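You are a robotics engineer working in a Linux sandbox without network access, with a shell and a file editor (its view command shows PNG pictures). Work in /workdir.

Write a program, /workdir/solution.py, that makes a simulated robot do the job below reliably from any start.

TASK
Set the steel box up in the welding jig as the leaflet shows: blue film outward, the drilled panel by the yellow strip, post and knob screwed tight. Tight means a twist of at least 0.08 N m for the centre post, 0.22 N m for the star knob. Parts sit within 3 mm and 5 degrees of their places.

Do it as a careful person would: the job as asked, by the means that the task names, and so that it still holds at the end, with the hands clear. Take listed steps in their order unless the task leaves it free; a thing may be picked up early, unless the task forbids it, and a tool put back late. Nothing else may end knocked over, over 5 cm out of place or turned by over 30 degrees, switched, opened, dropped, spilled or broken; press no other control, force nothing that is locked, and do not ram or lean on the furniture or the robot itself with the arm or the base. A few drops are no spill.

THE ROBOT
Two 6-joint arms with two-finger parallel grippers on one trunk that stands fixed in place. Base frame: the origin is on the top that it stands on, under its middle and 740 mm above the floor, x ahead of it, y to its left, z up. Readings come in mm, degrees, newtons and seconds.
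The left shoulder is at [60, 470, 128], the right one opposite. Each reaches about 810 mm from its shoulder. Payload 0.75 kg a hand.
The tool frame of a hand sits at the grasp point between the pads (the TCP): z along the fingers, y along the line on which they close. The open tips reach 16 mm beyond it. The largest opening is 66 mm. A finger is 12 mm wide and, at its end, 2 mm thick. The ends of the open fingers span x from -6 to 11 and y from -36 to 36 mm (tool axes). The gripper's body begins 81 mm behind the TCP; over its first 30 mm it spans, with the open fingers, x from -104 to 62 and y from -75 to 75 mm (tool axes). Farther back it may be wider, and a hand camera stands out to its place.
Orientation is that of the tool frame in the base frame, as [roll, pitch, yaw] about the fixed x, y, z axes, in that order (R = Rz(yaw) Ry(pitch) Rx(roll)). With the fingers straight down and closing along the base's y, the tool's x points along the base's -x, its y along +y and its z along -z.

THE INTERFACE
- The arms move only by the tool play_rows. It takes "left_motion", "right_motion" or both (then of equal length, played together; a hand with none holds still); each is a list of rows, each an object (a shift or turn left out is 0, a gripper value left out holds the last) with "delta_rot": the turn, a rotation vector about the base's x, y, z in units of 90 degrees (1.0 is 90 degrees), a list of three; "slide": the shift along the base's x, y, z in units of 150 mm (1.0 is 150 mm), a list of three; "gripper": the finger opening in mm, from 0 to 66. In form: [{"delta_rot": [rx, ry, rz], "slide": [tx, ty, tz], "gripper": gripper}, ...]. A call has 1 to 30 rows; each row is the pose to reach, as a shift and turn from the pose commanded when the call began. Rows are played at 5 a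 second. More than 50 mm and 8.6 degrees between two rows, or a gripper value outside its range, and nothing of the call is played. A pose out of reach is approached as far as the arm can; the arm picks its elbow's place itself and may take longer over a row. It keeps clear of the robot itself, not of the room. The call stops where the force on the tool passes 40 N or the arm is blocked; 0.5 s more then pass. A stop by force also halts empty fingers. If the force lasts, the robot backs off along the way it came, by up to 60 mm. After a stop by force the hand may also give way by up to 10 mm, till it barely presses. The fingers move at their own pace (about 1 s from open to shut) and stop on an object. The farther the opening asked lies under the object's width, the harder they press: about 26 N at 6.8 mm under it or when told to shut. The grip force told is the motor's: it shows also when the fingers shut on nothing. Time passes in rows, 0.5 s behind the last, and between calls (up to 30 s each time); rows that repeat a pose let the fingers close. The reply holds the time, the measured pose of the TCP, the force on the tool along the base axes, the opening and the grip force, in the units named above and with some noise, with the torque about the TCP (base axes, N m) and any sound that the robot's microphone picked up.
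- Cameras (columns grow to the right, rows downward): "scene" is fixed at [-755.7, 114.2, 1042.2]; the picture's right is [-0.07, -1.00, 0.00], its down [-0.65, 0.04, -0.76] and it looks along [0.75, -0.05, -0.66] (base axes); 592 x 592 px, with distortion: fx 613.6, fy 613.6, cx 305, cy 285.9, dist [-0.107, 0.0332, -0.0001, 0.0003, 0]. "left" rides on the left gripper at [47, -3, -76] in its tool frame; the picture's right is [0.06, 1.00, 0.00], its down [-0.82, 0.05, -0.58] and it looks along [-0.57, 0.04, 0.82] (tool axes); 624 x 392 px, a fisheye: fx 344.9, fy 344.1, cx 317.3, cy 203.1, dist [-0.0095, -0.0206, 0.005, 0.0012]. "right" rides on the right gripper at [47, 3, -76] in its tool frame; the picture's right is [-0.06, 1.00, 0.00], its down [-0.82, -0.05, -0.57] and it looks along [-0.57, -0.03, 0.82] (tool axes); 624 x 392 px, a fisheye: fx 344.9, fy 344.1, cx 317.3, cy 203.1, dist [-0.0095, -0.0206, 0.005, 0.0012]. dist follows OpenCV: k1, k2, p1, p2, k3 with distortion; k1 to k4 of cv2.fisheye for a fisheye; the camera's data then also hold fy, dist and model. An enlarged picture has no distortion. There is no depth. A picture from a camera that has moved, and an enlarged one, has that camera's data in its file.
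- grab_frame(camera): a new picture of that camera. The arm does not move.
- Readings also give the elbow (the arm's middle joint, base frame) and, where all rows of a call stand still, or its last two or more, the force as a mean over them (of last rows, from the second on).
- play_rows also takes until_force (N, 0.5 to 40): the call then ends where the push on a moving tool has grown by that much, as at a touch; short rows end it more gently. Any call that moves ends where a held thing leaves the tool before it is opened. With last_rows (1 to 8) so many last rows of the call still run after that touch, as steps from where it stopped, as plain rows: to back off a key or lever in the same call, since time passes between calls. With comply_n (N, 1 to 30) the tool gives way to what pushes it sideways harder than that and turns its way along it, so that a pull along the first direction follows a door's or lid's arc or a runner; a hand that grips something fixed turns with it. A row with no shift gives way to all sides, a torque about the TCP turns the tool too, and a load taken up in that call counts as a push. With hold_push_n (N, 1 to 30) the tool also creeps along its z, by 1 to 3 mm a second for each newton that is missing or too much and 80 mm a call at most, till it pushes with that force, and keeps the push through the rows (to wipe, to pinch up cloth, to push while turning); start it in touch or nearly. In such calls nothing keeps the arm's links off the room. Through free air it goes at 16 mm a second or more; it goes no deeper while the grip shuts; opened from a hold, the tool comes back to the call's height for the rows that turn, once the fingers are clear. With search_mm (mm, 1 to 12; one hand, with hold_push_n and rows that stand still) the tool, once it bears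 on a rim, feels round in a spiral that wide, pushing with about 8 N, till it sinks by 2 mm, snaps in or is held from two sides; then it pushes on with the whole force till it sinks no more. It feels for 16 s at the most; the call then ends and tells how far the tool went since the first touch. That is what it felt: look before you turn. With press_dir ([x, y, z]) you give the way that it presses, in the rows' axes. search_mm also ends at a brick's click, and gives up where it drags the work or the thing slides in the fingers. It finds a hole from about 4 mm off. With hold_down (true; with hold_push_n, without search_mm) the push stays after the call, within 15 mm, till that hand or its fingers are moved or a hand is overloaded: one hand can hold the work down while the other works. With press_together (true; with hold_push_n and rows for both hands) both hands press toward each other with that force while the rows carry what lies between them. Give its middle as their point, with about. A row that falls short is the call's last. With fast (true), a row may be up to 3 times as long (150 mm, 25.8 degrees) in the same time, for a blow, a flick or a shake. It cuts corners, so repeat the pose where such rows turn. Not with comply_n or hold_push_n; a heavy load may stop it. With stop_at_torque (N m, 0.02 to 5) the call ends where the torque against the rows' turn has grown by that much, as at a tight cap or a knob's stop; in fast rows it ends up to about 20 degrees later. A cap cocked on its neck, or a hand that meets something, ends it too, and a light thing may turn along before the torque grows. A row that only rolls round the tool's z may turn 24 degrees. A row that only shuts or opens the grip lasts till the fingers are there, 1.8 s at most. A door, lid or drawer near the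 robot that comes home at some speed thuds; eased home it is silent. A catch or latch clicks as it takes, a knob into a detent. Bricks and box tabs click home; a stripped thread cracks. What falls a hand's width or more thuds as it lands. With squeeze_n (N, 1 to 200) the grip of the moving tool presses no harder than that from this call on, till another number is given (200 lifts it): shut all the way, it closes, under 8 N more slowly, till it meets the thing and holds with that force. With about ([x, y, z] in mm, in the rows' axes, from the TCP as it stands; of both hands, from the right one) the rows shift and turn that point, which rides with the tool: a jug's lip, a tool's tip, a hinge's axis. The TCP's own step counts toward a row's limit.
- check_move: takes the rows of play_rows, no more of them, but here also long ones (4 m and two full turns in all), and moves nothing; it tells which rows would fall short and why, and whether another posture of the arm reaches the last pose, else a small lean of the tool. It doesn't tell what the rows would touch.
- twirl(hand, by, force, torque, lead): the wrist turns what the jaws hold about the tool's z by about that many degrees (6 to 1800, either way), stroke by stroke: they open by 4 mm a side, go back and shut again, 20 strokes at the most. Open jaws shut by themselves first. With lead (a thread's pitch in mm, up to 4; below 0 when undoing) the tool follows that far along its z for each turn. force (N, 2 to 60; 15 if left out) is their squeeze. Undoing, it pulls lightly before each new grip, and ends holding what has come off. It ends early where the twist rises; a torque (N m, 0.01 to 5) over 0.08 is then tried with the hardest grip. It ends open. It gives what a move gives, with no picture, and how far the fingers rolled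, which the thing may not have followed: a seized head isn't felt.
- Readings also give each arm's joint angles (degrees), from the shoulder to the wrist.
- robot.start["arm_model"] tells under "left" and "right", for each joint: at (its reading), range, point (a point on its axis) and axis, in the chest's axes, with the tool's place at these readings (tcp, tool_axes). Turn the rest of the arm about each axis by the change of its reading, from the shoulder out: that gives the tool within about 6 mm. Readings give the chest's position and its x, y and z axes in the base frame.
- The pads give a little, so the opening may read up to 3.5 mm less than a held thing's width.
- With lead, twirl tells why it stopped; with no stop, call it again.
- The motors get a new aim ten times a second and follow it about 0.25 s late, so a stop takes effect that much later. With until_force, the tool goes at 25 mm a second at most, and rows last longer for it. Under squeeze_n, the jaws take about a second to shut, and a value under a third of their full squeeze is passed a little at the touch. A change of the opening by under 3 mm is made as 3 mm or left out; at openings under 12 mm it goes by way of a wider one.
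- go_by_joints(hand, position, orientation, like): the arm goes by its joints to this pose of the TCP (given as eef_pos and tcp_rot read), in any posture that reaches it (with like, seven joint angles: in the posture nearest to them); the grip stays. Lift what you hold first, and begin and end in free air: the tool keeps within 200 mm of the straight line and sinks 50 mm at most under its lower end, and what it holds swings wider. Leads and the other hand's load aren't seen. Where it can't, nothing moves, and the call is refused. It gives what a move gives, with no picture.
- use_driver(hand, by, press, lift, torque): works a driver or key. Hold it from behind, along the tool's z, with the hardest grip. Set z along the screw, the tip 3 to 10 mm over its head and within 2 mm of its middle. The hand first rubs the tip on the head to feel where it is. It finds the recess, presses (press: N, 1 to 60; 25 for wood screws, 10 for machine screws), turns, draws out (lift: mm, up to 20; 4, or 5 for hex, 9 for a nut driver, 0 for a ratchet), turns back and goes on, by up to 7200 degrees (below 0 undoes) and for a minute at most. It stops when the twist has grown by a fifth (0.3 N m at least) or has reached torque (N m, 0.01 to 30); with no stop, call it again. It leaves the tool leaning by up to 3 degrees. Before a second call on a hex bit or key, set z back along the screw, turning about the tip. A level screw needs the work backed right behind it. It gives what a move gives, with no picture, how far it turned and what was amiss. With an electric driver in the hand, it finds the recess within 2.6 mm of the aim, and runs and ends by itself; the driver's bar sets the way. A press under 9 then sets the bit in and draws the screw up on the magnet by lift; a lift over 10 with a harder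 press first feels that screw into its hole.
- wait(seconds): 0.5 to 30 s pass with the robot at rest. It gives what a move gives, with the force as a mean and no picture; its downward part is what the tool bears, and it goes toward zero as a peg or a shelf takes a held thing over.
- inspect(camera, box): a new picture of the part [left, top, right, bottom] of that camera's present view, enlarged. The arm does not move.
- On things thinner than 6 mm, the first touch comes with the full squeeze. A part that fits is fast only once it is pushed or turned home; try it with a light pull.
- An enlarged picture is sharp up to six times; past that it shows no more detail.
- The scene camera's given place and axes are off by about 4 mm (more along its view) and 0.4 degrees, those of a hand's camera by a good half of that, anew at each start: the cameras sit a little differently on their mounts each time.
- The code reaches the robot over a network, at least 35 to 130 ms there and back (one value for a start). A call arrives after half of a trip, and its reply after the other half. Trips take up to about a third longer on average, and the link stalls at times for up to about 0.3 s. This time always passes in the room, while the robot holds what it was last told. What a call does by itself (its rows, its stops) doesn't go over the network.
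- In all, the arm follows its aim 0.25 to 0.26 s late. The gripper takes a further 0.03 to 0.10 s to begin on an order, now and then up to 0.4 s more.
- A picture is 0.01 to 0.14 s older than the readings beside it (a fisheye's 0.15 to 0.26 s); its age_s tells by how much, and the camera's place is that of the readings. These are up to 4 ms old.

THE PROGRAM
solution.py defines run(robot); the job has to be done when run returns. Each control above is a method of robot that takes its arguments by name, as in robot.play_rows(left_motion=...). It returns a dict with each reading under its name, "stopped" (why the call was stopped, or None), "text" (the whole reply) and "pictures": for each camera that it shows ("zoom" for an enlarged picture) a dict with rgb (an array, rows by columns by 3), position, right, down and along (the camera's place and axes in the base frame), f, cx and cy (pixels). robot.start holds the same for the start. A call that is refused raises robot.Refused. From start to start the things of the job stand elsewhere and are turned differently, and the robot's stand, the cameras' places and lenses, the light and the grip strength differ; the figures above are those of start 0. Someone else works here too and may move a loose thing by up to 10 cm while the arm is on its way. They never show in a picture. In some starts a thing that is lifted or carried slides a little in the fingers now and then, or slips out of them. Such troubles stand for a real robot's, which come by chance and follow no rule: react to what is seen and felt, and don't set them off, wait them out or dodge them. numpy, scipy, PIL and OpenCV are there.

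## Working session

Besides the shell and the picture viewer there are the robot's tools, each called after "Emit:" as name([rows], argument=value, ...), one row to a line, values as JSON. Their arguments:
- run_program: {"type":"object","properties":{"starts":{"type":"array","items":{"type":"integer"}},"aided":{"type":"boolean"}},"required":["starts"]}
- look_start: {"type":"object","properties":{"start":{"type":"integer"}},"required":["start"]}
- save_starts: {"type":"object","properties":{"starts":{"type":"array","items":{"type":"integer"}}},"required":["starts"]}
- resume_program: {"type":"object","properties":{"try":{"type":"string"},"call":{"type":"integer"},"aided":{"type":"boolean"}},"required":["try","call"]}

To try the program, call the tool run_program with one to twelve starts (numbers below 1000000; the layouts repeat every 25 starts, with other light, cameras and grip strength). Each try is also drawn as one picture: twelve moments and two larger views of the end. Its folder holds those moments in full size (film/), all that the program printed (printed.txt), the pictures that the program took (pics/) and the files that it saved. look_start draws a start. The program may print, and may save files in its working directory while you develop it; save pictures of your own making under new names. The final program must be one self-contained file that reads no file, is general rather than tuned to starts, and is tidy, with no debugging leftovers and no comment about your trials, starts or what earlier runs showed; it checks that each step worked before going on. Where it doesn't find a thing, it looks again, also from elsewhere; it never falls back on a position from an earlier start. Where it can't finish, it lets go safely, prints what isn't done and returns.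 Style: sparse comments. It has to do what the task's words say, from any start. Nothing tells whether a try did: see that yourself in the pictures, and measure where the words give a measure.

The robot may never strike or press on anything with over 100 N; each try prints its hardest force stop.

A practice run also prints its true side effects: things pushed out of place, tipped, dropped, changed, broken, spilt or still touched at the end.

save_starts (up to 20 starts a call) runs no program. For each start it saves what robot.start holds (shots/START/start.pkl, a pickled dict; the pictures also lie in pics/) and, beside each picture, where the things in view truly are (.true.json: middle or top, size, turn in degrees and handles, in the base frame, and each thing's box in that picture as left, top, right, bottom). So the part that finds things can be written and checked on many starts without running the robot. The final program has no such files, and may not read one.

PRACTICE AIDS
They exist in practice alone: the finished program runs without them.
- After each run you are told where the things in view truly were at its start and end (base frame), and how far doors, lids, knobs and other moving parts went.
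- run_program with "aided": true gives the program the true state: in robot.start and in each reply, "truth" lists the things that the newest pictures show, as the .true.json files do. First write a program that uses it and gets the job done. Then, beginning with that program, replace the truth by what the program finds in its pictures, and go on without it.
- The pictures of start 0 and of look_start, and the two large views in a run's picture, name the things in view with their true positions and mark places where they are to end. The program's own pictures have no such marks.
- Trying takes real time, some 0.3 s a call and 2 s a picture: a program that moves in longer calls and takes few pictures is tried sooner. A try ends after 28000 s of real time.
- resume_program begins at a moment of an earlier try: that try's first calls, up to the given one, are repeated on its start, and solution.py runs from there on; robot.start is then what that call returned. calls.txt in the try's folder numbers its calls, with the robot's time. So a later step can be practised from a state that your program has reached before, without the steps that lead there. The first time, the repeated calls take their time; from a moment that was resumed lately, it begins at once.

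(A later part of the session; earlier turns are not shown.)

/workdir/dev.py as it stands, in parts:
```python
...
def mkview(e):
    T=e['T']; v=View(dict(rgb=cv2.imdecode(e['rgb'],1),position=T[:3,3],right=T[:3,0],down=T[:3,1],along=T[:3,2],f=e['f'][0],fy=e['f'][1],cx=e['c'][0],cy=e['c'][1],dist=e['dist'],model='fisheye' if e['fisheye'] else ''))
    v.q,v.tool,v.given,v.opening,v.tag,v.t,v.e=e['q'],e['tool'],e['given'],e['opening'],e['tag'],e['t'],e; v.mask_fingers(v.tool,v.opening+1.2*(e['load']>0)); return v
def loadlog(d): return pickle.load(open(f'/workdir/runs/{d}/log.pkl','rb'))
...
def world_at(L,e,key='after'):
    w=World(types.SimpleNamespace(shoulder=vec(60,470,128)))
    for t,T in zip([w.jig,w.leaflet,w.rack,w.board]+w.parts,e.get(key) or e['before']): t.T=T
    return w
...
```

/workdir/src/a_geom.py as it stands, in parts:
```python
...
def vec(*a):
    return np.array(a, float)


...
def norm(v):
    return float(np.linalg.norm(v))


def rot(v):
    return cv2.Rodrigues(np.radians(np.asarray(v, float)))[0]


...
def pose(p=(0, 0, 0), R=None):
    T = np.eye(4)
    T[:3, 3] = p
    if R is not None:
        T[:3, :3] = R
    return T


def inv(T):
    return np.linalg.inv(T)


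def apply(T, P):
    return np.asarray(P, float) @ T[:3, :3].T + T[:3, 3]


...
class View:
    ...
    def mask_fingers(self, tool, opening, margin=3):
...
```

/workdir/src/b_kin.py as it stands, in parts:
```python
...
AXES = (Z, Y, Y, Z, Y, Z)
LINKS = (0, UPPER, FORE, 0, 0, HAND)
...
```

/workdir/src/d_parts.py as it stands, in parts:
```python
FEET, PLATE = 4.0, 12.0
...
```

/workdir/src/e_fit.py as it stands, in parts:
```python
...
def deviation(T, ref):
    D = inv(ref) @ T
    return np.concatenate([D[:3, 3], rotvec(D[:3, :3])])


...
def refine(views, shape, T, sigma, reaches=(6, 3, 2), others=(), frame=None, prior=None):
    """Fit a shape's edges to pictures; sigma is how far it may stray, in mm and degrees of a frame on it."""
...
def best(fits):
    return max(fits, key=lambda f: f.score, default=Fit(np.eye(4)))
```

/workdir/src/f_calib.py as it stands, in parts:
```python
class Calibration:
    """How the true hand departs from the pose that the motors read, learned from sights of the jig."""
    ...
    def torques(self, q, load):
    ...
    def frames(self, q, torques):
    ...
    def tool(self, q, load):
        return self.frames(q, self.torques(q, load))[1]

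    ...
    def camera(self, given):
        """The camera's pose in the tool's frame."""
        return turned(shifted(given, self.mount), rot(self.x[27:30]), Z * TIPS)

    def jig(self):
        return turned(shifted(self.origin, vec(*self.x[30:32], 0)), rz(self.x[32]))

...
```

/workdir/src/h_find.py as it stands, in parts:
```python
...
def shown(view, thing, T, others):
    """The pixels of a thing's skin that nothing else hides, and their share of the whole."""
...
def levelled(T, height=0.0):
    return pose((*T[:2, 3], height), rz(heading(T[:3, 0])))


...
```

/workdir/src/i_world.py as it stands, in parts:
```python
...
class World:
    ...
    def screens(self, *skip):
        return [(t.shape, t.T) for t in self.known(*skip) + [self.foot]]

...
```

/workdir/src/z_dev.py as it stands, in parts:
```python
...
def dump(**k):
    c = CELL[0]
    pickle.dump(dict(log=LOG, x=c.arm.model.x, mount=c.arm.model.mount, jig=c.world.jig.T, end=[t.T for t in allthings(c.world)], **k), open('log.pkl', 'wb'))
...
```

View /tmp/a.png

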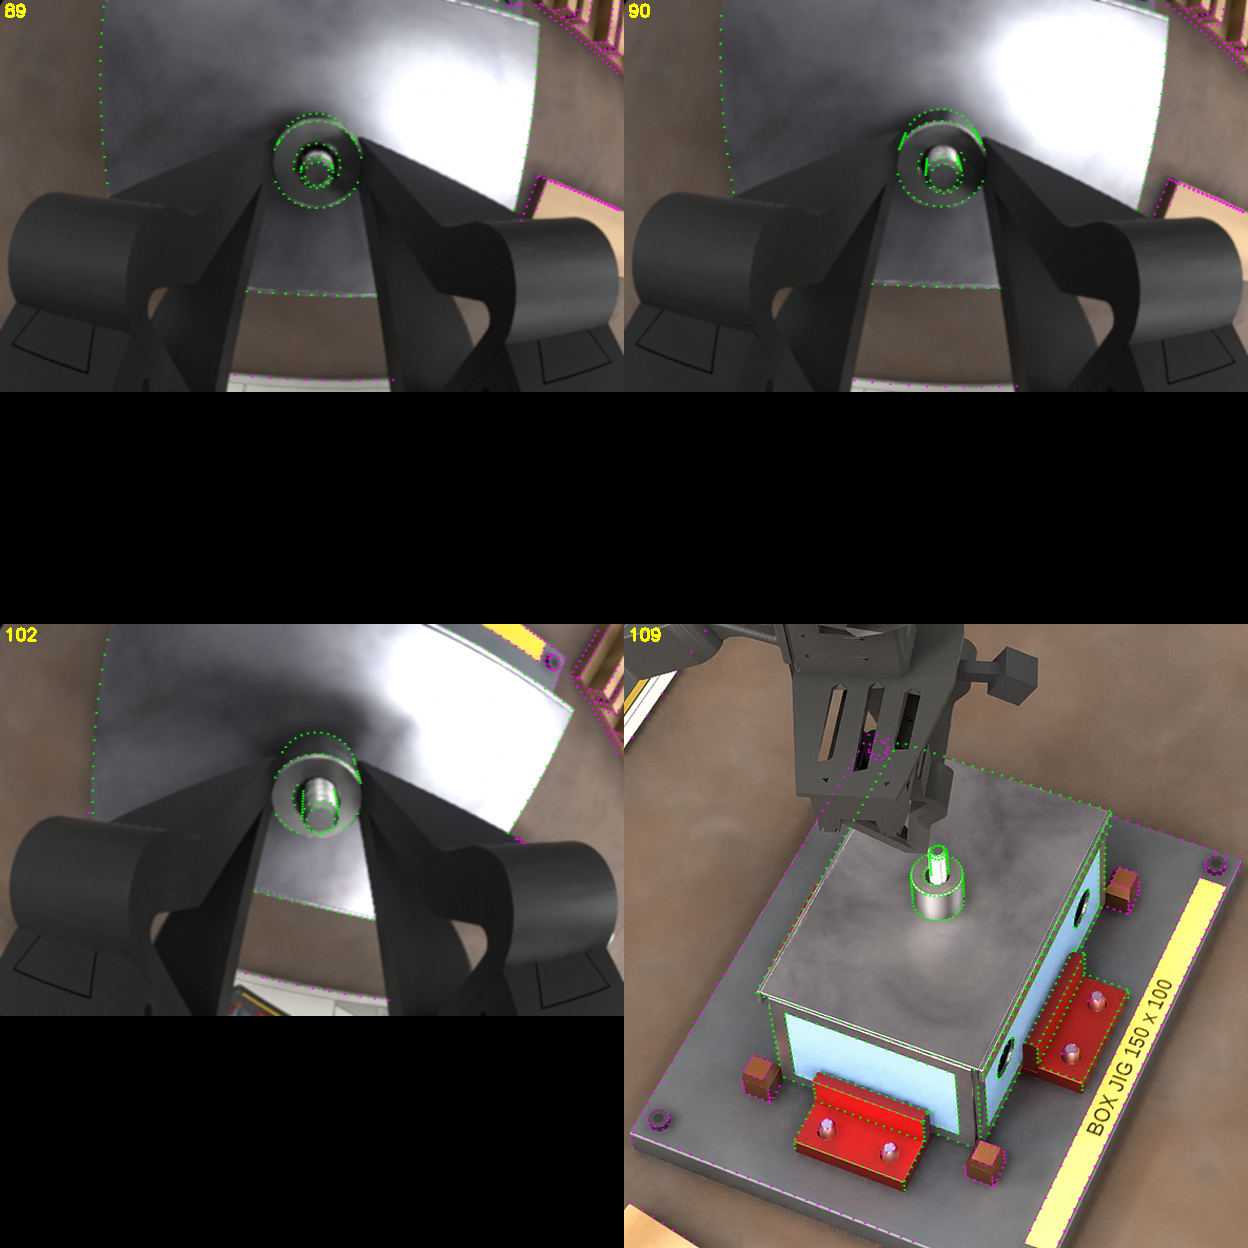

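```bash
cd /workdir && cat > t42.py <<'EOF'
# collect sights (jig, and level things) for calibration studies
from dev import *
from multiprocessing import Pool
def work(run):
    L=loadlog(run); vs=[e for e in L['log'] if e['kind']=='view']; out=[]
    first=[e for e in vs if e['tag']!='calib'][0]
    m=Calibration(vec(60,470,128)); m.x=L['x']; m.mount=L['mount']
    w0=world_at(L,first,'before')
    for n,e in enumerate(vs):
        if e['tool'] is None or not e['fisheye'] or e['load'] or n==0: continue
        v=mkview(e); w=w0 if e['tag']=='calib' else world_at(L,e,'before')
        if w.jig.T is None: continue
        v.tool=m.tool(v.q,0); v.T=v.tool@m.camera(v.given); v.mask_fingers(v.tool,v.opening)
        for k,t in enumerate([w.jig,w.leaflet,w.rack,w.board]+w.parts):
            if t.T is None or t.name not in ('jig','panel rack','peg board','slotted block','cover','leaflet'): continue
            if t.name in('slotted block','cover') and (norm((t.centre-w.jig.centre)[:2])<110 or t.propped and e['tag']!='calib'): continue
            others=w.screens(t)
            if shown(v,t,t.T,others)[1]<0.25: continue
            T=levelled(t.T,FEET*(t is w.jig))
            f=best(refine([v],t.shape,T2,(6,6,6,1.5,1.5,3),(8,6,4,3,2),others,pose(apply(T2,t.middle))) for T2 in (T,levelled(t.T,t.T[2,3])))
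            if f.share>0.72 and f.count>(150 if t is w.jig else 60):
                out.append(dict(n=n,tag=e['tag'],k=k,name=t.name,q=v.q,given=v.given,seen=inv(v.T)@f.T,info=f.info,share=f.share,count=f.count,middle=t.middle,T=f.T))
    return run,dict(obs=out,x=L['x'],mount=L['mount'],jig=w0.jig.T)
if __name__=='__main__':
    runs=[r.split('/')[-2] for r in sorted(glob.glob('runs/02[89]_*/log.pkl'))]
    D=dict(Pool(2).map(work,runs)); pickle.dump(D,open('sights.pkl','wb'))
    for r,d in D.items():
        print(r,' '.join('%s%+.1f'%(o['name'].split()[-1][:2],apply(o['T'],o['middle'])[2]-o['middle'][2]) for o in d['obs'] if o['tag']!='calib' and o['name'] in('slotted block','cover','panel rack') and norm(apply(o['seen'],o['middle']))<215 and o['count']>120)[:330])
EOF
time python3 t42.py
```

```text
028_start0 bl-0.9 bl-1.0 bl-1.1 bl-2.0 bl-0.9 bl-1.4 bl-0.9
028_start1 bl-0.3 bl-0.6 bl-0.8 bl-1.3 bl-1.6 bl-0.0 bl-0.5 ra-0.3 ra+0.5 ra-0.5 co-1.3
028_start17 bl-0.1 bl-1.1 bl-0.6 bl-0.5 bl-0.3 ra+0.3 bl-0.6 bl-0.8 bl-1.1 ra+0.0 ra+0.1 ra-0.3 co-1.5
028_start2 bl-0.7 bl-0.9 bl-0.7 bl-1.4 bl-0.4 ra-0.6 ra-2.0 ra-0.4 ra-0.5 co-1.1 co-1.2
028_start3 bl+0.2 bl-0.0 bl-0.6 bl-0.1 bl-0.6 ra-1.1 ra-0.6 ra-0.4 ra-0.4
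028_start5 bl-1.5 bl-2.4 bl-0.3
029_start0 bl-0.7 bl-0.8 bl-1.3 bl-2.3 bl-0.5 bl+0.1 bl-0.9 ra-0.7 ra-0.9 ra-0.7 ra-0.7 co-1.4
029_start11 bl-0.8 bl-1.4 bl-2.5 ra-1.5 ra-0.6 ra-0.9 co-1.7
029_start14 bl+0.0 bl-1.0 bl-0.5 bl-0.9 bl-1.2 ra-0.4 ra+0.1 ra-0.4 co-1.7
029_start17 bl-0.1 bl-1.0 bl-0.5 bl-0.2 bl-1.1 bl-0.5 bl-0.5 bl-0.7 bl-0.7 bl-0.9 ra-0.2 co-1.3
029_start3 bl+0.2 bl-0.0 bl-0.4 bl-0.2 bl-0.5 ra-1.1 ra-0.5 ra-0.4 ra-0.5 co+0.3 co-1.3
029_start5 bl-0.7 bl-3.5 bl+0.2 ra-1.0 ra-1.2 ra-1.0 co-4.3 co-2.7
real	1m18.199s
user	2m32.320s
sys	0m1.253s
```

```bash
cd /workdir && cat > t43.py <<'EOF'
from dev import *
from scipy.optimize import least_squares
D=pickle.load(open('sights.pkl','rb'))
def fitcal(d,extra,level=False,spread=None):
    m=Calibration(vec(60,470,128)); m.mount=d['mount']; m.origin=d['jig']
    obs=[o for o in d['obs'] if o['tag']=='calib' and o['name']=='jig']
    for o in d['obs']:
        o['tq']=m.torques(o['q'],0); C=2*np.linalg.inv(o['info']+1e-4*np.eye(6))+m.FLOOR; o['W']=np.linalg.cholesky(np.linalg.inv(C)).T
    S=np.concatenate([m.SPREAD if spread is None else spread,extra])
    def T_of(o,x):
        m.x=x[:33]; m.shoulder=vec(60,470,128+x[33])
        return m.frames(o['q'],o['tq'])[1]@m.camera(o['given'])@o['seen']
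    def res(u):
        x=u*S; r=[u]
        for o in obs:
            T=T_of(o,x); r.append(o['W']@deviation(T,m.jig()))
        return np.concatenate(r)
    s=least_squares(res,np.zeros(len(S)),method='lm',max_nfev=8*len(S),diff_step=1e-3); x=s.x*S
    ev=[o for o in d['obs'] if o['tag']!='calib' and o['name'] in('slotted block','cover','panel rack','peg board') and norm(apply(o['seen'],o['middle']))<215 and o['count']>120]
    z=np.array([apply(T_of(o,x),o['middle'])[2]-o['middle'][2] for o in ev])
    return x,2*s.cost,len(obs),z
if __name__=='__main__':
  for r,d in D.items():
    for ex in ((0.001,),(5,)):
        x,c,n,z=fitcal(d,np.array(ex))
        print(r,'chi %.0f n%d'%(c,n),'z %.1f'%x[33],'tilt',x[[0,1,4]],'off',x[[11,13,17]],'zerr %.1f sd %.1f min %.1f'%(z.mean(),z.std(),z.min()))
EOF
time python3 t43.py
```

```text
028_start0 chi 19 n11 z 0.0 tilt [ 0.11  0.5  -0.32] off [ 0.6   1.37 -2.34] zerr -1.1 sd 0.4 min -2.0
028_start0 chi 19 n11 z 0.2 tilt [ 0.11  0.5  -0.32] off [ 0.59  1.37 -2.35] zerr -1.1 sd 0.4 min -2.0
028_start1 chi 36 n9 z -0.0 tilt [ 0.1  -0.06  0.09] off [-0.32  1.4   0.14] zerr -0.9 sd 0.5 min -1.7
028_start1 chi 35 n9 z -0.9 tilt [ 0.11 -0.06  0.09] off [-0.33  1.39  0.13] zerr -0.9 sd 0.6 min -1.8
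028_start17 chi 18 n11 z 0.0 tilt [ 0.02  0.14 -0.14] off [-0.59  0.41 -1.62] zerr -0.4 sd 0.4 min -1.1
028_start17 chi 17 n11 z 0.6 tilt [ 0.02  0.13 -0.13] off [-0.59  0.41 -1.63] zerr -0.4 sd 0.4 min -1.2
028_start2 chi 38 n12 z 0.0 tilt [ 0.28 -0.23  0.12] off [ 1.56 -2.15 -1.55] zerr -0.7 sd 0.5 min -1.8
028_start2 chi 32 n12 z 2.6 tilt [ 0.27 -0.26  0.15] off [ 1.53 -2.14 -1.59] zerr -0.7 sd 0.6 min -1.8
028_start3 chi 30 n11 z 0.0 tilt [-0.04 -0.02 -0.14] off [-0.48  0.49  1.2 ] zerr -0.4 sd 0.4 min -1.1
028_start3 chi 29 n11 z 1.3 tilt [-0.05 -0.03 -0.12] off [-0.5   0.48  1.18] zerr -0.4 sd 0.4 min -1.1
028_start5 chi 74 n12 z 0.0 tilt [ 0.48 -0.16 -0.34] off [ 4.22 -0.1  -3.5 ] zerr -1.7 sd 0.8 min -2.6
028_start5 chi 72 n12 z 1.5 tilt [ 0.48 -0.17 -0.32] off [ 4.19 -0.11 -3.52] zerr -1.6 sd 0.9 min -2.6
029_start0 chi 20 n11 z 0.0 tilt [ 0.07  0.49 -0.4 ] off [ 0.57  1.32 -2.3 ] zerr -0.9 sd 0.6 min -2.3
029_start0 chi 20 n11 z 0.0 tilt [ 0.07  0.48 -0.4 ] off [ 0.57  1.32 -2.3 ] zerr -0.9 sd 0.6 min -2.3
029_start11 chi 162 n11 z 0.0 tilt [ 0.39  0.65 -0.6 ] off [ 1.02 -5.35  2.11] zerr -1.0 sd 0.9 min -2.5
029_start11 chi 159 n11 z 2.3 tilt [ 0.38  0.63 -0.6 ] off [ 1.05 -5.43  2.08] zerr -0.9 sd 0.8 min -2.4
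029_start14 chi 22 n12 z -0.0 tilt [ 0.15 -0.26  0.21] off [ 0.49 -0.45  1.9 ] zerr -0.5 sd 0.6 min -1.6
029_start14 chi 22 n12 z -0.3 tilt [ 0.15 -0.25  0.21] off [ 0.5  -0.45  1.91] zerr -0.6 sd 0.5 min -1.6
029_start17 chi 15 n11 z 0.0 tilt [ 0.01  0.15 -0.12] off [-0.61  0.44 -1.59] zerr -0.5 sd 0.3 min -1.0
029_start17 chi 15 n11 z 0.5 tilt [ 0.    0.15 -0.11] off [-0.62  0.44 -1.59] zerr -0.5 sd 0.4 min -1.0
029_start3 chi 18 n11 z 0.0 tilt [-0.07 -0.07 -0.06] off [-0.46  0.6   1.2 ] zerr -0.4 sd 0.5 min -1.3
029_start3 chi 18 n11 z 0.1 tilt [-0.07 -0.07 -0.06] off [-0.46  0.6   1.2 ] zerr -0.4 sd 0.5 min -1.3
029_start5 chi 72 n12 z 0.0 tilt [ 0.45 -0.11 -0.3 ] off [ 4.22 -0.1  -3.6 ] zerr -1.9 sd 1.4 min -4.6
029_start5 chi 71 n12 z 1.5 tilt [ 0.45 -0.12 -0.28] off [ 4.19 -0.11 -3.62] zerr -1.9 sd 1.6 min -4.7
real	0m9.911s
user	0m10.022s
sys	0m0.044s
```

```bash
cd /workdir && cat > t44.py <<'EOF'
from dev import *
from scipy.optimize import least_squares
D=pickle.load(open('sights.pkl','rb'))
def fitcal(d,kind,allobs=True):
    m=Calibration(vec(60,470,128)); m.mount=d['mount']; m.origin=d['jig']
    obs=[o for o in d['obs'] if (allobs or o['tag']=='calib') and o['name']=='jig' and o['count']>200]
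    for o in d['obs']:
        o['tq']=m.torques(o['q'],0); C=2*np.linalg.inv(o['info']+1e-4*np.eye(6))+m.FLOOR; o['W']=np.linalg.cholesky(np.linalg.inv(C)).T
    extra={'none':[1e-3],'gain':[1]*6,'harm':[1]*12,'pos':[3]*18,'back':[1]*6,'sag':[1]*6,'tilts':[2]*18,'camz':[3]*3,'scale':[1]}[kind]
    S=np.concatenate([m.SPREAD,extra])
    def T_of(o,x):
        e=x[33:]; m.x=x[:33]; q=o['q'].copy(); seen=o['seen']
        if kind=='gain': q+=e*o['q']/90
        if kind=='harm': q+=e[:6]*np.sin(np.radians(o['q']))+e[6:]*np.cos(np.radians(o['q']))
        if kind=='back': q+=e*np.tanh(o['tq']/0.05)
        if kind=='sag': q+=e*o['tq']
        if kind=='scale': seen=pose(seen[:3,3]*(1+e[0]/100),seen[:3,:3])
        R,p=np.eye(3),m.shoulder
        for j,a in enumerate(q+(m.SAG+m.x[18:24])*o['tq']):
            if kind=='pos': p=p+R@e[3*j:3*j+3]
            R=R@rot(m.x[3*j:3*j+3]+(e[3*j:3*j+3] if kind=='tilts' else 0))@rot(AXES[j]*a); p=p+R[:,2]*LINKS[j]
        return pose(p+R@m.x[24:27],R)@m.camera(o['given'])@seen
    def res(u):
        x=u*S; r=[u]
        for o in obs:
            T=T_of(o,x); r.append(o['W']@deviation(T,m.jig()))
        return np.concatenate(r)
    s=least_squares(res,np.zeros(len(S)),method='lm',max_nfev=7*len(S),diff_step=1e-3); x=s.x*S
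    ev=[o for o in d['obs'] if o['tag']!='calib' and o['name'] in('slotted block','cover','panel rack','peg board') and norm(apply(o['seen'],o['middle']))<215 and o['count']>120]
    z=np.array([apply(T_of(o,x),o['middle'])[2]-o['middle'][2] for o in ev])
    return x,2*s.cost,len(obs),z
if __name__=='__main__':
  for r in ('029_start5','029_start11','029_start0'):
    for kind in ('none','gain','harm','pos','back','sag','tilts','scale'):
        x,c,n,z=fitcal(D[r],kind)
        print(r,kind,'chi %.0f n%d'%(c,n),'tilt',x[[0,1,4]],'off',x[[11,13,17]],'zerr %.1f sd %.1f'%(z.mean(),z.std()),x[33:].round(1))
EOF
time python3 t44.py
```

```text
029_start5 none chi 181 n22 tilt [ 0.4  -0.01 -0.5 ] off [ 4.23 -0.05 -3.6 ] zerr -1.3 sd 1.0 [0.]
029_start5 gain chi 158 n22 tilt [ 0.4  -0.06 -0.18] off [ 4.22  0.   -3.6 ] zerr -1.3 sd 1.0 [-0.1  0.3 -0.2 -0.2 -0.1 -0. ]
029_start5 harm chi 141 n22 tilt [ 0.36 -0.13 -0.46] off [ 4.43  0.32 -3.6 ] zerr -1.0 sd 0.5 [-0.   0.2  0.1 -0.1 -0.4 -0.  -0.1  0.5  0.2 -0.2  0.1  0. ]
029_start5 pos chi 150 n22 tilt [ 0.44 -0.05 -0.16] off [ 4.24  0.03 -3.63] zerr -1.1 sd 0.6 [ 0.   0.   0.4 -0.7  0.1  0.4 -1.   0.1 -1.4  0.6  0.1 -0.1  0.1  0.1 -0.1 -0.9  0.1 -0.4]
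029_start5 back chi 156 n22 tilt [ 0.39 -0.03 -0.49] off [ 4.21 -0.02 -3.6 ] zerr -1.2 sd 0.8 [ 0.   0.1  0.4 -0.   0.  -0.1]
029_start5 sag chi 174 n22 tilt [ 0.4  -0.   -0.54] off [ 4.23 -0.06 -3.6 ] zerr -1.4 sd 1.1 [-0.   0.1  0.   0.  -0.3 -0.3]
029_start5 tilts chi 174 n22 tilt [ 0.01  0.   -0.02] off [ 2.57 -0.02 -2.71] zerr -1.3 sd 1.0 [ 0.4  0.   0.   0.1 -0.6  0.  -0.   0.4 -0.  -0.2 -0.2  0.8  0.2 -0.   0.8  0.1 -0.  -0.9]
029_start5 scale chi 169 n22 tilt [ 0.41 -0.04 -0.35] off [ 4.27 -0.04 -3.59] zerr -1.2 sd 0.9 [0.2]
029_start11 none chi 332 n23 tilt [ 0.43  0.81 -0.64] off [ 1.19 -5.46  1.96] zerr -0.3 sd 0.8 [0.]
029_start11 gain chi 246 n23 tilt [ 0.26  0.63 -0.27] off [ 1.13 -5.25  1.94] zerr -0.5 sd 0.6 [-0.  -0.1 -0.4 -0.7 -0.2 -0. ]
029_start11 harm chi 230 n23 tilt [ 0.22  0.59 -0.35] off [ 1.54 -5.14  1.9 ] zerr -0.5 sd 0.7 [-0.1 -0.2  0.  -0.4 -0.4 -0.   0.1  0.1  0.2 -0.4  0.2  0. ]
029_start11 pos chi 243 n23 tilt [ 0.36  0.69 -0.44] off [ 1.17 -5.3   1.92] zerr -0.4 sd 0.8 [-0.  -0.   0.4  1.8 -0.1  0.4 -1.8 -0.1 -1.7  1.3 -0.  -0.3 -1.3  0.2 -0.3  0.1  0.2 -0.1]
029_start11 back chi 272 n23 tilt [ 0.38  0.73 -0.75] off [ 1.18 -5.44  2.03] zerr -0.3 sd 0.8 [-0.   0.3 -0.2 -0.1  0.1  0. ]
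029_start11 sag chi 329 n23 tilt [ 0.44  0.81 -0.63] off [ 1.18 -5.43  1.96] zerr -0.2 sd 0.8 [-0.  -0.  -0.1 -0.  -0.4  0.2]
029_start11 tilts chi 300 n23 tilt [ 0.01  0.03 -0.03] off [ 0.72 -3.28  1.47] zerr -0.2 sd 0.9 [ 0.5  0.9 -0.  -0.  -0.8 -0.   0.  -0.1  0.9  0.1 -0.2  0.2 -0.1 -1.1  0.2  0.1 -1.1  0.5]
029_start11 scale chi 282 n23 tilt [ 0.38  0.78 -0.35] off [ 1.18 -5.41  1.96] zerr -0.0 sd 0.8 [0.4]
029_start0 none chi 86 n20 tilt [ 0.13  0.44 -0.5 ] off [ 0.59  1.37 -2.49] zerr -1.0 sd 0.5 [0.]
029_start0 gain chi 85 n20 tilt [ 0.15  0.47 -0.42] off [ 0.59  1.37 -2.5 ] zerr -1.0 sd 0.5 [-0.   0.2  0.   0.1 -0.  -0. ]
029_start0 harm chi 78 n20 tilt [ 0.17  0.49 -0.43] off [ 0.87  1.01 -2.51] zerr -1.0 sd 0.6 [-0.   0.2 -0.1  0.1  0.3  0.  -0.1  0.  -0.  -0.3 -0.   0. ]
029_start0 pos chi 73 n20 tilt [ 0.13  0.52 -0.28] off [ 0.6   1.4  -2.49] zerr -0.7 sd 0.5 [-0.  -0.  -0.  -1.3  0.1 -0.  -1.   0.1 -0.3 -0.9  0.1  0.2  0.9 -0.1  0.2 -0.9 -0.1  0.2]
029_start0 back chi 86 n20 tilt [ 0.12  0.43 -0.48] off [ 0.59  1.37 -2.49] zerr -1.1 sd 0.5 [-0. -0.  0. -0.  0. -0.]
029_start0 sag chi 85 n20 tilt [ 0.14  0.46 -0.51] off [ 0.59  1.38 -2.49] zerr -1.0 sd 0.5 [-0.   0.  -0.1  0.   0.1 -0. ]
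029_start0 tilts chi 82 n20 tilt [ 0.    0.02 -0.02] off [ 0.36  0.84 -1.88] zerr -1.0 sd 0.5 [ 0.2  0.5  0.  -0.1 -0.6  0.  -0.   0.  -0.  -0.2 -0.1  0.1  0.1  0.3  0.1 -0.1  0.3 -0.6]
029_start0 scale chi 86 n20 tilt [ 0.13  0.44 -0.52] off [ 0.59  1.37 -2.49] zerr -1.1 sd 0.5 [-0.]
real	0m27.101s
user	0m27.189s
sys	0m0.051s
```

```bash
cd /workdir && cat > t45.py <<'EOF'
from dev import *
D=pickle.load(open('sights.pkl','rb'))
for r in ('029_start11','029_start5'):
    d=D[r]; m=Calibration(vec(60,470,128)); m.mount=d['mount']; m.x=d['x']; print(r)
    for o in d['obs']:
        if o['name']=='jig' and o['count']>200 and o['n']<60:
            T=m.tool(o['q'],0)@m.camera(o['given'])@o['seen']; e=deviation(T,d['jig']); C=2*np.linalg.inv(o['info']+1e-4*np.eye(6))+m.FLOOR
            print('%3d %.2f %4d'%(o['n'],o['share'],o['count']),o['q'].round(0),e.round(2),'%.0f'%(e@np.linalg.solve(C,e)),o['given'][:3,3].round(1))
EOF
python3 t45.py; sed -n '/plan centre post/,/MOUNTED centre/p' runs/029_start11/say.txt | grep -v "creep\| go [0-9]\|rolled\|opened\|wrench" | cut -c1-160 | head -40
```

```text
029_start11
  2 0.88  545 [-38.  -2.  78.  -0. 104.   0.] [ 0.23 -0.18 -0.35  0.11  0.09  0.07] 4 [ 47.3  -2.  -75.6]
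  3 0.91  711 [-47.  10.  66.  -1. 111. -89.] [ 0.62 -0.44  0.01  0.25 -0.03 -0.05] 16 [ 47.3  -2.  -75.6]
  4 0.90  751 [ -42.   -5.   82.   -0.   93. -164.] [ 0.17  0.02 -0.21  0.02 -0.06  0.05] 2 [ 47.3  -2.  -75.6]
  5 0.93  849 [  0.  -7.  85. -21. 110.  32.] [ 0.37  0.07  0.66 -0.08  0.05 -0.01] 11 [ 47.3  -2.  -75.6]
  6 0.90  693 [-23. -14.  90.  -5.  95.  93.] [ 0.05 -0.21 -0.02 -0.05  0.04 -0.04] 2 [ 47.3  -2.  -75.6]
  7 0.89  795 [-36.  22.  50.  -1. 114. 161.] [-0.17 -0.32 -0.07 -0.19  0.34  0.  ] 10 [ 47.3  -2.  -75.6]
  8 0.93  968 [-36. -34. 103.  -2.  98.   1.] [-0.15 -0.58  0.04  0.06 -0.03 -0.1 ] 11 [ 47.3  -2.  -75.6]
  9 0.91  314 [  5.  10.  65.  -1. 110.  -2.] [-0.92 -0.57  1.19 -0.24  0.19  0.01] 8 [ 47.3  -2.  -75.6]
 12 0.87  322 [-45.  26.  44.  -1. 116.  -2.] [ 0.    0.32 -0.87  0.35  0.36 -0.03] 3 [ 47.3  -2.  -75.6]
 14 0.90  522 [-69.   7.  69.  -1. 110.  -2.] [ 0.33  0.28 -0.09  0.22 -0.13 -0.01] 6 [ 47.3  -2.  -75.6]
 16 0.93  275 [-66. -24.  96.  -9. 109.  52.] [-1.43  0.37  2.64 -0.02  0.08 -0.16] 75 [ 47.3  -2.  -75.6]
 21 0.93  441 [-22.  14.  96. -24.  82. -77.] [ 0.63 -0.42 -0.56  0.09  0.19  0.02] 28 [ 47.3  -2.  -75.6]
 22 0.96  575 [-38.  11.  97.  -1.  78. 139.] [-0.16 -0.43 -0.2  -0.05  0.17  0.07] 15 [ 47.3  -2.  -75.6]
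 23 0.95  564 [-38.  12.  97.  -1.  77. 140.] [-0.18 -0.56 -0.19 -0.05  0.17  0.07] 21 [ 47.3  -2.  -75.6]
 35 0.94  385 [ -37.   13.   95.   -1.   79. -100.] [ 0.21 -0.99 -0.46  0.25  0.09  0.02] 37 [ 47.3  -2.  -75.6]
 36 0.92  337 [-38.  12.  97.  -1.  76.  17.] [-0.38 -0.26 -0.59  0.04  0.16  0.11] 19 [ 47.3  -2.  -75.6]
 41 0.85  495 [ -6.  11. 123. -60.  64. 119.] [-0.45  1.22 -0.06  0.11  0.16  0.1 ] 76 [ 47.3  -2.  -75.6]
 46 0.95  380 [ -17.   -1.  124.  -25.   39. -138.] [-0.14  0.18 -0.2   0.1   0.29  0.15] 14 [ 47.3  -2.  -75.6]
 51 0.95  316 [-16.  15. 105. -27.  83. 126.] [ 0.39  0.45 -0.69 -0.1   0.08 -0.09] 21 [ 47.3  -2.  -75.6]
 56 0.95  272 [-57.  17.  99.   7.  73.  72.] [-0.33 -0.13 -0.07  0.09  0.18  0.09] 7 [ 47.3  -2.  -75.6]
029_start5
  2 0.84  666 [-39.  -3.  79.  -0. 104.   0.] [ 0.02 -0.32  0.13  0.11  0.09 -0.01] 4 [ 46.8  -3.6 -76. ]
  3 0.88  737 [-48.   6.  70.  -5. 104. -88.] [-0.15 -0.11 -0.45  0.02  0.03 -0.  ] 2 [ 46.8  -3.6 -76. ]
  4 0.89  765 [ -43.   -8.   85.   -4.   88. -159.] [-0.02 -0.18 -0.17 -0.    0.06 -0.02] 1 [ 46.8  -3.6 -76. ]
  5 0.85  848 [  3.  -9.  87. -25. 106.  42.] [ 0.11 -0.2   0.45 -0.17  0.05  0.06] 3 [ 46.8  -3.6 -76. ]
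  6 0.87  706 [-21. -17.  92.  -9.  91. 101.] [-0.15  0.12 -0.06  0.21  0.09 -0.02] 3 [ 46.8  -3.6 -76. ]
  7 0.86  782 [-36.  18.  54.  -5. 107. 167.] [ 0.13 -0.3   0.04 -0.28  0.1  -0.04] 6 [ 46.8  -3.6 -76. ]
  8 0.83  818 [ -3.  26.  46. -23. 119. 124.] [-0.07 -0.19  0.15 -0.25  0.   -0.05] 3 [ 46.8  -3.6 -76. ]
  9 0.89  968 [-31. -38. 103.  -8.  95.  11.] [ 0.2  -0.58 -0.01  0.06  0.1   0.06] 11 [ 46.8  -3.6 -76. ]
 10 0.87  258 [  6.  10.  65.  -4. 104.   5.] [-1.93 -3.88  7.48 -0.83 -0.72 -0.39] 24 [ 46.8  -3.6 -76. ]
 13 0.86  257 [-44.  25.  44.  -5. 110.   4.] [ 0.14  0.48 -1.38  0.83  0.04  0.08] 4 [ 46.8  -3.6 -76. ]
 15 0.88  477 [-67.   6.  69.  -5. 104.   4.] [ 0.03 -0.07 -0.02  0.13  0.05 -0.  ] 0 [ 46.8  -3.6 -76. ]
 17 0.91  308 [-63. -24.  95. -13. 103.  60.] [-0.18 -0.25  0.48  0.26 -0.24 -0.02] 4 [ 46.8  -3.6 -76. ]
 22 0.83  301 [-33.  10.  98. -13.  75. 106.] [-0.26 -0.34 -0.12  0.07 -0.01 -0.04] 6 [ 46.8  -3.6 -76. ]
 23 0.91  399 [-39.   9. 101.  -5.  70. -12.] [-0.38  0.67 -0.44  0.14  0.11 -0.05] 24 [ 46.8  -3.6 -76. ]
 28 0.85  427 [-10.  12. 115. -48.  64. 121.] [ 0.04 -0.   -0.73 -0.18 -0.01 -0.08] 16 [ 46.8  -3.6 -76. ]
 33 0.80  405 [ -3.  28. 100. -40.  93. 146.] [ 0.31  0.27 -0.17 -0.3  -0.15 -0.22] 17 [ 46.8  -3.6 -76. ]
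 38 0.88  261 [-31.  39.  69.   2. 101.  15.] [ 0.11 -0.49 -0.24 -0.29  0.28 -0.08] 15 [ 46.8  -3.6 -76. ]
 44 0.94  288 [-52.  13. 104.  -6.  64.  86.] [-0.62 -0.04 -0.03  0.15 -0.05  0.06] 14 [ 46.8  -3.6 -76. ]
 49 0.95  276 [-21.  29.  85. -33.  81. -55.] [ 0.53 -0.19 -0.17 -0.19  0.03  0.01] 14 [ 46.8  -3.6 -76. ]
 57 0.94  228 [-38.  -1. 108.  -5.  72.  98.] [ 0.06 -0.15 -0.14  0.06  0.01 -0.01] 1 [ 46.8  -3.6 -76. ]
64 v16 plan centre post(699,479,69.1 t0 y-0) cost 2.3 width 16 opening 32 lean 22  [-1.3 58.5 37.1 4.5 68.8 160.3]
94 v17 review centre post(699,479,69.1 t0 y-0) 0.91 82 [2.3 -1.0 3.0 0.9 -0.3 0.0]
94 v17 review peg board(648,424,5.3 t0 y48) 1.00 111 [1.4 -2.3 -0.8 0.0 -0.1 -0.0]
100 v17 at grip [0.3 0.5 0.0 0.2 -0.1 -0.3]
102 v17 gripped 14.80 [0.4 0.5 0.1 0.2 -0.1 -0.3]
103 v17 lifted [0.7 -0.3 -2.2 0.1 0.1 -0.5] 14.80
112 v18 anchor 0.95 408 [0.4 -0.7 -0.8 0.1 0.1 -0.0]
112 v18 in hand centre post 0.93 80 [0.1 0.1 1.9 0.4 0.1 0.2]
114 v19 anchor 0.94 393 [0.4 -1.2 -0.5 -0.0 0.1 0.1]
114 v19 in hand centre post 0.92 79 [-0.1 0.2 -0.0 -0.1 -0.0 -0.1]
114 v19 at gate 7 0 0 [0.0 0.0 0.5 -0.3 -0.3 0.0]
117 v20 anchor 0.95 390 [0.4 -0.9 -0.7 0.0 0.2 0.0]
117 v20 in hand centre post 0.90 78 [0.0 0.1 0.0 1.2 0.0 0.5]
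117 v20 landed 0.10 [0.1 0.1 0.2 -0.1 -0.0 -0.3]
   TRUTH centre post [315.0 251.0 78.0] y92 t0
122 v21 anchor 0.93 441 [0.6 -0.3 -0.5 0.1 0.1 0.0]
122 v21 check centre post 0.78 70 [-0.1 -0.0 0.2 0.0 -0.0 0.0] loose 0.91 82 [0.1 -0.2 3.4 -0.1 -0.4 0.0]
122 v21 TROUBLE not in place centre post
122 v21 plan centre post(337,257,80.9 t0 y-134) cost 1.0 width 16 opening 32 lean 0  [-38.3 15.0 102.2 -1.5 68.5 139.7]
132 v22 review centre post(337,257,80.9 t0 y-134) 0.63 243 [-0.8 0.5 -3.2 0.4 0.3 134.1]
132 v22 plan centre post(338,257,77.6 t0 y0) cost 1.0 width 16 opening 32 lean 0  [-38.5 15.4 102.4 -1.1 68.0 140.3]
135 v23 review centre post(338,257,77.6 t0 y0) 0.62 241 [-0.4 0.1 -0.5 0.1 -0.0 0.0]
145 v23 at grip [0.3 -0.5 -0.8 0.0 0.0 0.1]
146 v23 gripped 14.80 [0.5 0.1 -0.8 0.1 0.0 -0.1]
148 v23 lifted [0.5 0.5 -1.1 0.2 0.0 -0.0] 14.80
156 v24 anchor 0.97 295 [0.3 -0.9 -0.4 0.1 0.0 0.1]
156 v24 in hand centre post 0.58 187 [1.2 0.1 1.7 -0.0 0.6 -0.0]
164 v25 anchor 0.97 293 [-0.5 -1.0 -0.6 0.1 0.0 0.1]
164 v25 in hand centre post 0.51 164 [-0.0 0.1 -0.0 -0.0 -0.0 0.0]
164 v25 TROUBLE the centre post does not show in the fingers
166 v25 recover 14.80 True
168 v26 in hand centre post 0.65 209 [-0.0 0.0 -0.0 -0.0 -0.1 0.0]
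171 v27 anchor 0.93 287 [0.1 -0.9 -0.3 0.1 0.0 0.0]
171 v27 in hand centre post 0.57 185 [0.0 0.0 0.0 0.0 -0.0 -0.0]
177 v28 anchor 0.97 294 [-0.1 -0.9 -0.5 0.1 0.0 0.0]
177 v28 in hand centre post 0.55 177 [0.0 -0.1 -0.0 0.0 0.0 -0.0]
177 v28 TROUBLE the centre post does not show in the fingers
180 v28 recover 14.80 True
181 v29 in hand centre post 0.63 203 [-0.0 -0.1 -0.0 0.1 -0.0 -0.0]
190 v30 in hand centre post 0.84 269 [-0.2 -0.1 -0.1 0.0 -0.0 -0.0]
```

```bash
cd /workdir && cp -r src backups/06 && wc -l src/*.py && cat src/j_plan.py
```

```text
   194 src/a_geom.py
    45 src/b_kin.py
   124 src/c_shape.py
   138 src/d_parts.py
   102 src/d_things.py
   169 src/e_fit.py
    85 src/f_calib.py
   231 src/g_arm.py
   248 src/h_find.py
   200 src/i_world.py
   156 src/j_plan.py
   259 src/k_eyes.py
   197 src/l_hands.py
   199 src/m_job.py
    77 src/z_dev.py
  2424 total


def lean(T):
    return angle(T[:3, 2], -Z)


def backed(T, distance):
    return T @ pose(-Z * distance)


class Seat:
    """Where a part is to go: poses on a base, and the heights over them at which it has to enter something."""

    def __init__(self, base, poses, gates=(), hover=None, bulge=0.0, steepest=53):
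        self.base, self.poses, self.gates, self.bulge = base, poses, gates, bulge
        self.hover = hover or max(gates, default=0) + 22
        self.steepest = steepest if base else 90

    def goal(self, k):
        return self.poses[k] if self.base is None else self.base.T @ self.poses[k]

    def over(self, k, rise, aside=(0, 0)):
        return shifted(self.goal(k) @ pose((*aside, 0)), Z * rise)


Manner = collections.namedtuple("Manner", "steepest give step worst spares")
Plan = collections.namedtuple("Plan", "cost grip G opening")
CAREFUL = Manner(steepest=61, give=0.0, step=7.5, worst=2, spares=((16, 0), (9, 0.7)))
BOLD = Manner(steepest=71, give=3.5, step=2.5, worst=9, spares=((16, 0), (9, 0.7), (34, 0.7)))


def leans(poses, grips):
    """The tool's lean for each grip on a part in each of these poses."""
    return np.degrees(np.arccos(np.clip(-np.array([g.G[:3, 2] for g in grips]) @ np.array(poses)[:, 2, :3].T, -1, 1)))


class Planner:
    """Weighs holds and places by the arm's reach and the room round the hand."""

    STANDOFF = 50.0

    def __init__(self, arm, world):
        self.arm, self.world = arm, world
        self.manner = CAREFUL
        self.shunned = []

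    def shun(self, T, penalty=math.inf):
        self.shunned.append((T, penalty))

    def strain(self, poses, obstacles, opening, load):
        """How awkward it is to go through these poses; infinite where it cannot be done."""
        if slack(backward(poses[0], self.arm.shoulder, clamp=True)) < -18:
            return math.inf
        balls, reach, room, postures = hand_points(opening, self.manner.give), 30.0, 25.0, []
        for T in poses:
            room = min(room, obstacles.around(T, balls, limit=25))
            if room < 6.2:
                return math.inf
            postures.append(self.arm.model.joints(T, load))
            reach = min(reach, slack(postures[-1]))
            if reach < 0.3:
                return math.inf
        if np.ptp(postures, axis=0).max() > 40 or obstacles.around_arm(postures[0], self.arm.shoulder) < 10:
            return math.inf
        penalty = sum(penalty for T, penalty in self.shunned if (gap(poses[0], T) < vec(12, 5)).all())
        return penalty + 5 / (1.5 + reach) + 3 / (room - 5) + (lean(poses[0]) / 40) ** 2 + 0.5 * (40 / postures[0][2]) ** 2

    def standoff(self, T):
        return shifted(backed(T, self.STANDOFF), Z * lean(T) / 4)

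    def lift(self, part):
        """How far a part has to go straight up to be free of the others."""
        post = self.world.post
        aside = norm((part.centre - self.world.jig.centre)[:2])
        if part in self.world.panels and aside < 110:
            return 85.0
        return max(25.0, apply(post.T, Z * 125)[2] - part.T[2, 3]) if post.base and aside < 8 else 25.0

    def taking(self, part, T, width, obstacles):
        """The cost of taking a part with the tool at T, and the opening to come with."""
        way = [T, backed(T, 12), backed(T, 25), self.standoff(T)]
        for spare, extra in self.manner.spares:
            opening = min(66.0, width + spare)
            cost = self.strain(way, obstacles, opening, 0.0)
            if cost < math.inf:
                lifts = slack(self.arm.model.joints(shifted(T, Z * 25), part.mass)) > 0
                return cost + extra if lifts else math.inf, opening
        return math.inf, 66.0

    def placing(self, part, G, width, seat, obstacles):
        """The cost of the best of a seat's poses for a part held in this way, and that pose's number."""
        options = [(math.inf, 0)]
        for k in range(len(seat.poses)):
            T = seat.goal(k) @ G
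            if lean(T) < min(seat.steepest, self.manner.steepest) + 2 and (lean(T) / 40) ** 2 + 0.6 < min(options)[0]:
                way = [T, backed(T, 20), self.standoff(T), shifted(T, Z * 15), shifted(T, Z * seat.hover)]
                options.append((self.strain(way, obstacles, min(66.0, width + 8), part.mass), k))
        return min(options)

    def takes_well(self, part, T, grips):
        """Whether a part that lay at T could be taken by one of these grips."""
        here, part.T = part.T, T
        around = self.world.surroundings(part)
        part.T = here
        tilts = leans([T @ S for S in part.spins], grips)
        return any(self.taking(part, T @ part.spins[j] @ grips[i].G, grips[i].width, around)[0] < 6
                   for i, j in sorted(np.argwhere(tilts < 56), key=lambda ij: tilts[tuple(ij)]))

    def stopovers(self, part, count=None):
        """Seats where a part can be taken anew, in the first so many of its rests."""
        w = self.world
        if part in w.panels:
            yield Seat(w.rack, [slot @ pose(R=rz(a)) for slot in w.free_slots() for a in (0, 180)], (18,), hover=95)
            return
        spots, obstacles, grips = w.bare_spots(part), w.obstacles(part), part.grips(CAREFUL.step, CAREFUL.worst)

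        def serving(R, steepest):
            T = part.lying(R, Z)
            return [g for g in grips if lean(T @ g.G) < steepest and min(apply(T @ g.G, PALM)[:, 2]) > 9]

        for R, _ in part.rests[:count]:
            onward = serving(ON_SIDE if R[2, 2] < -0.2 else UPRIGHT, 31 if R is UPRIGHT else 56)
            poses = [part.lying(rz(a) @ R, spot) for spot in spots for a in ANY_WAY]
            poses = [P for P in poses if obstacles.around(P, with_radius(part.skin, 0), table=False) > 12]
            if self.manner is CAREFUL or R is UPRIGHT:
                poses = [P for P in poses if self.takes_well(part, P, onward)]
            if poses:
                yield Seat(None, [P @ S for P in poses for S in (part.spins[:1] if R is UPRIGHT else part.spins[::3])])

    def in_turn(self, seats):
        """Each of the seats; then, with less room to spare, those on the table once more."""
        for self.manner in (CAREFUL, BOLD):
            yield from (seat for seat in seats() if self.manner is CAREFUL or seat.base is None)

    def choose(self, part, seat):
        """The best plan to take a part for a seat, with G the tool's pose on the part as it lies; or None."""
        around, without = self.world.surroundings(part), self.world.obstacles(part)
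        steepest, grips = self.manner.steepest, part.grips(self.manner.step, self.manner.worst)
        if not seat.poses:
            return None
        first = leans([part.T @ S for S in part.spins], grips)
        last = leans([seat.goal(k) for k in range(len(seat.poses))], grips).min(1)
        bounds = [g.cost for g in grips] + (first.min(1) / 40) ** 2 + (last / 40) ** 2
        bounds[(first.min(1) > steepest) | (last > min(steepest, seat.steepest))] = math.inf
        plan = Plan(math.inf, None, None, None)
        for i in np.argsort(bounds):
            if bounds[i] + 1.2 >= plan.cost:
                break
            grip = grips[i]
            takes = [(*self.taking(part, part.T @ S @ grip.G, grip.width, around), S @ grip.G)
                     for S, tilt in zip(part.spins, first[i]) if tilt <= steepest]
            cost, opening, G = min(takes, key=lambda t: t[0])
            if cost + grip.cost + (last[i] / 40) ** 2 + 0.6 < plan.cost:
                cost += grip.cost + self.placing(part, grip.G, grip.width, seat, without)[0]
                plan = min(plan, Plan(cost, grip, G, opening), key=lambda p: p.cost)
        return plan if plan.grip else None
```

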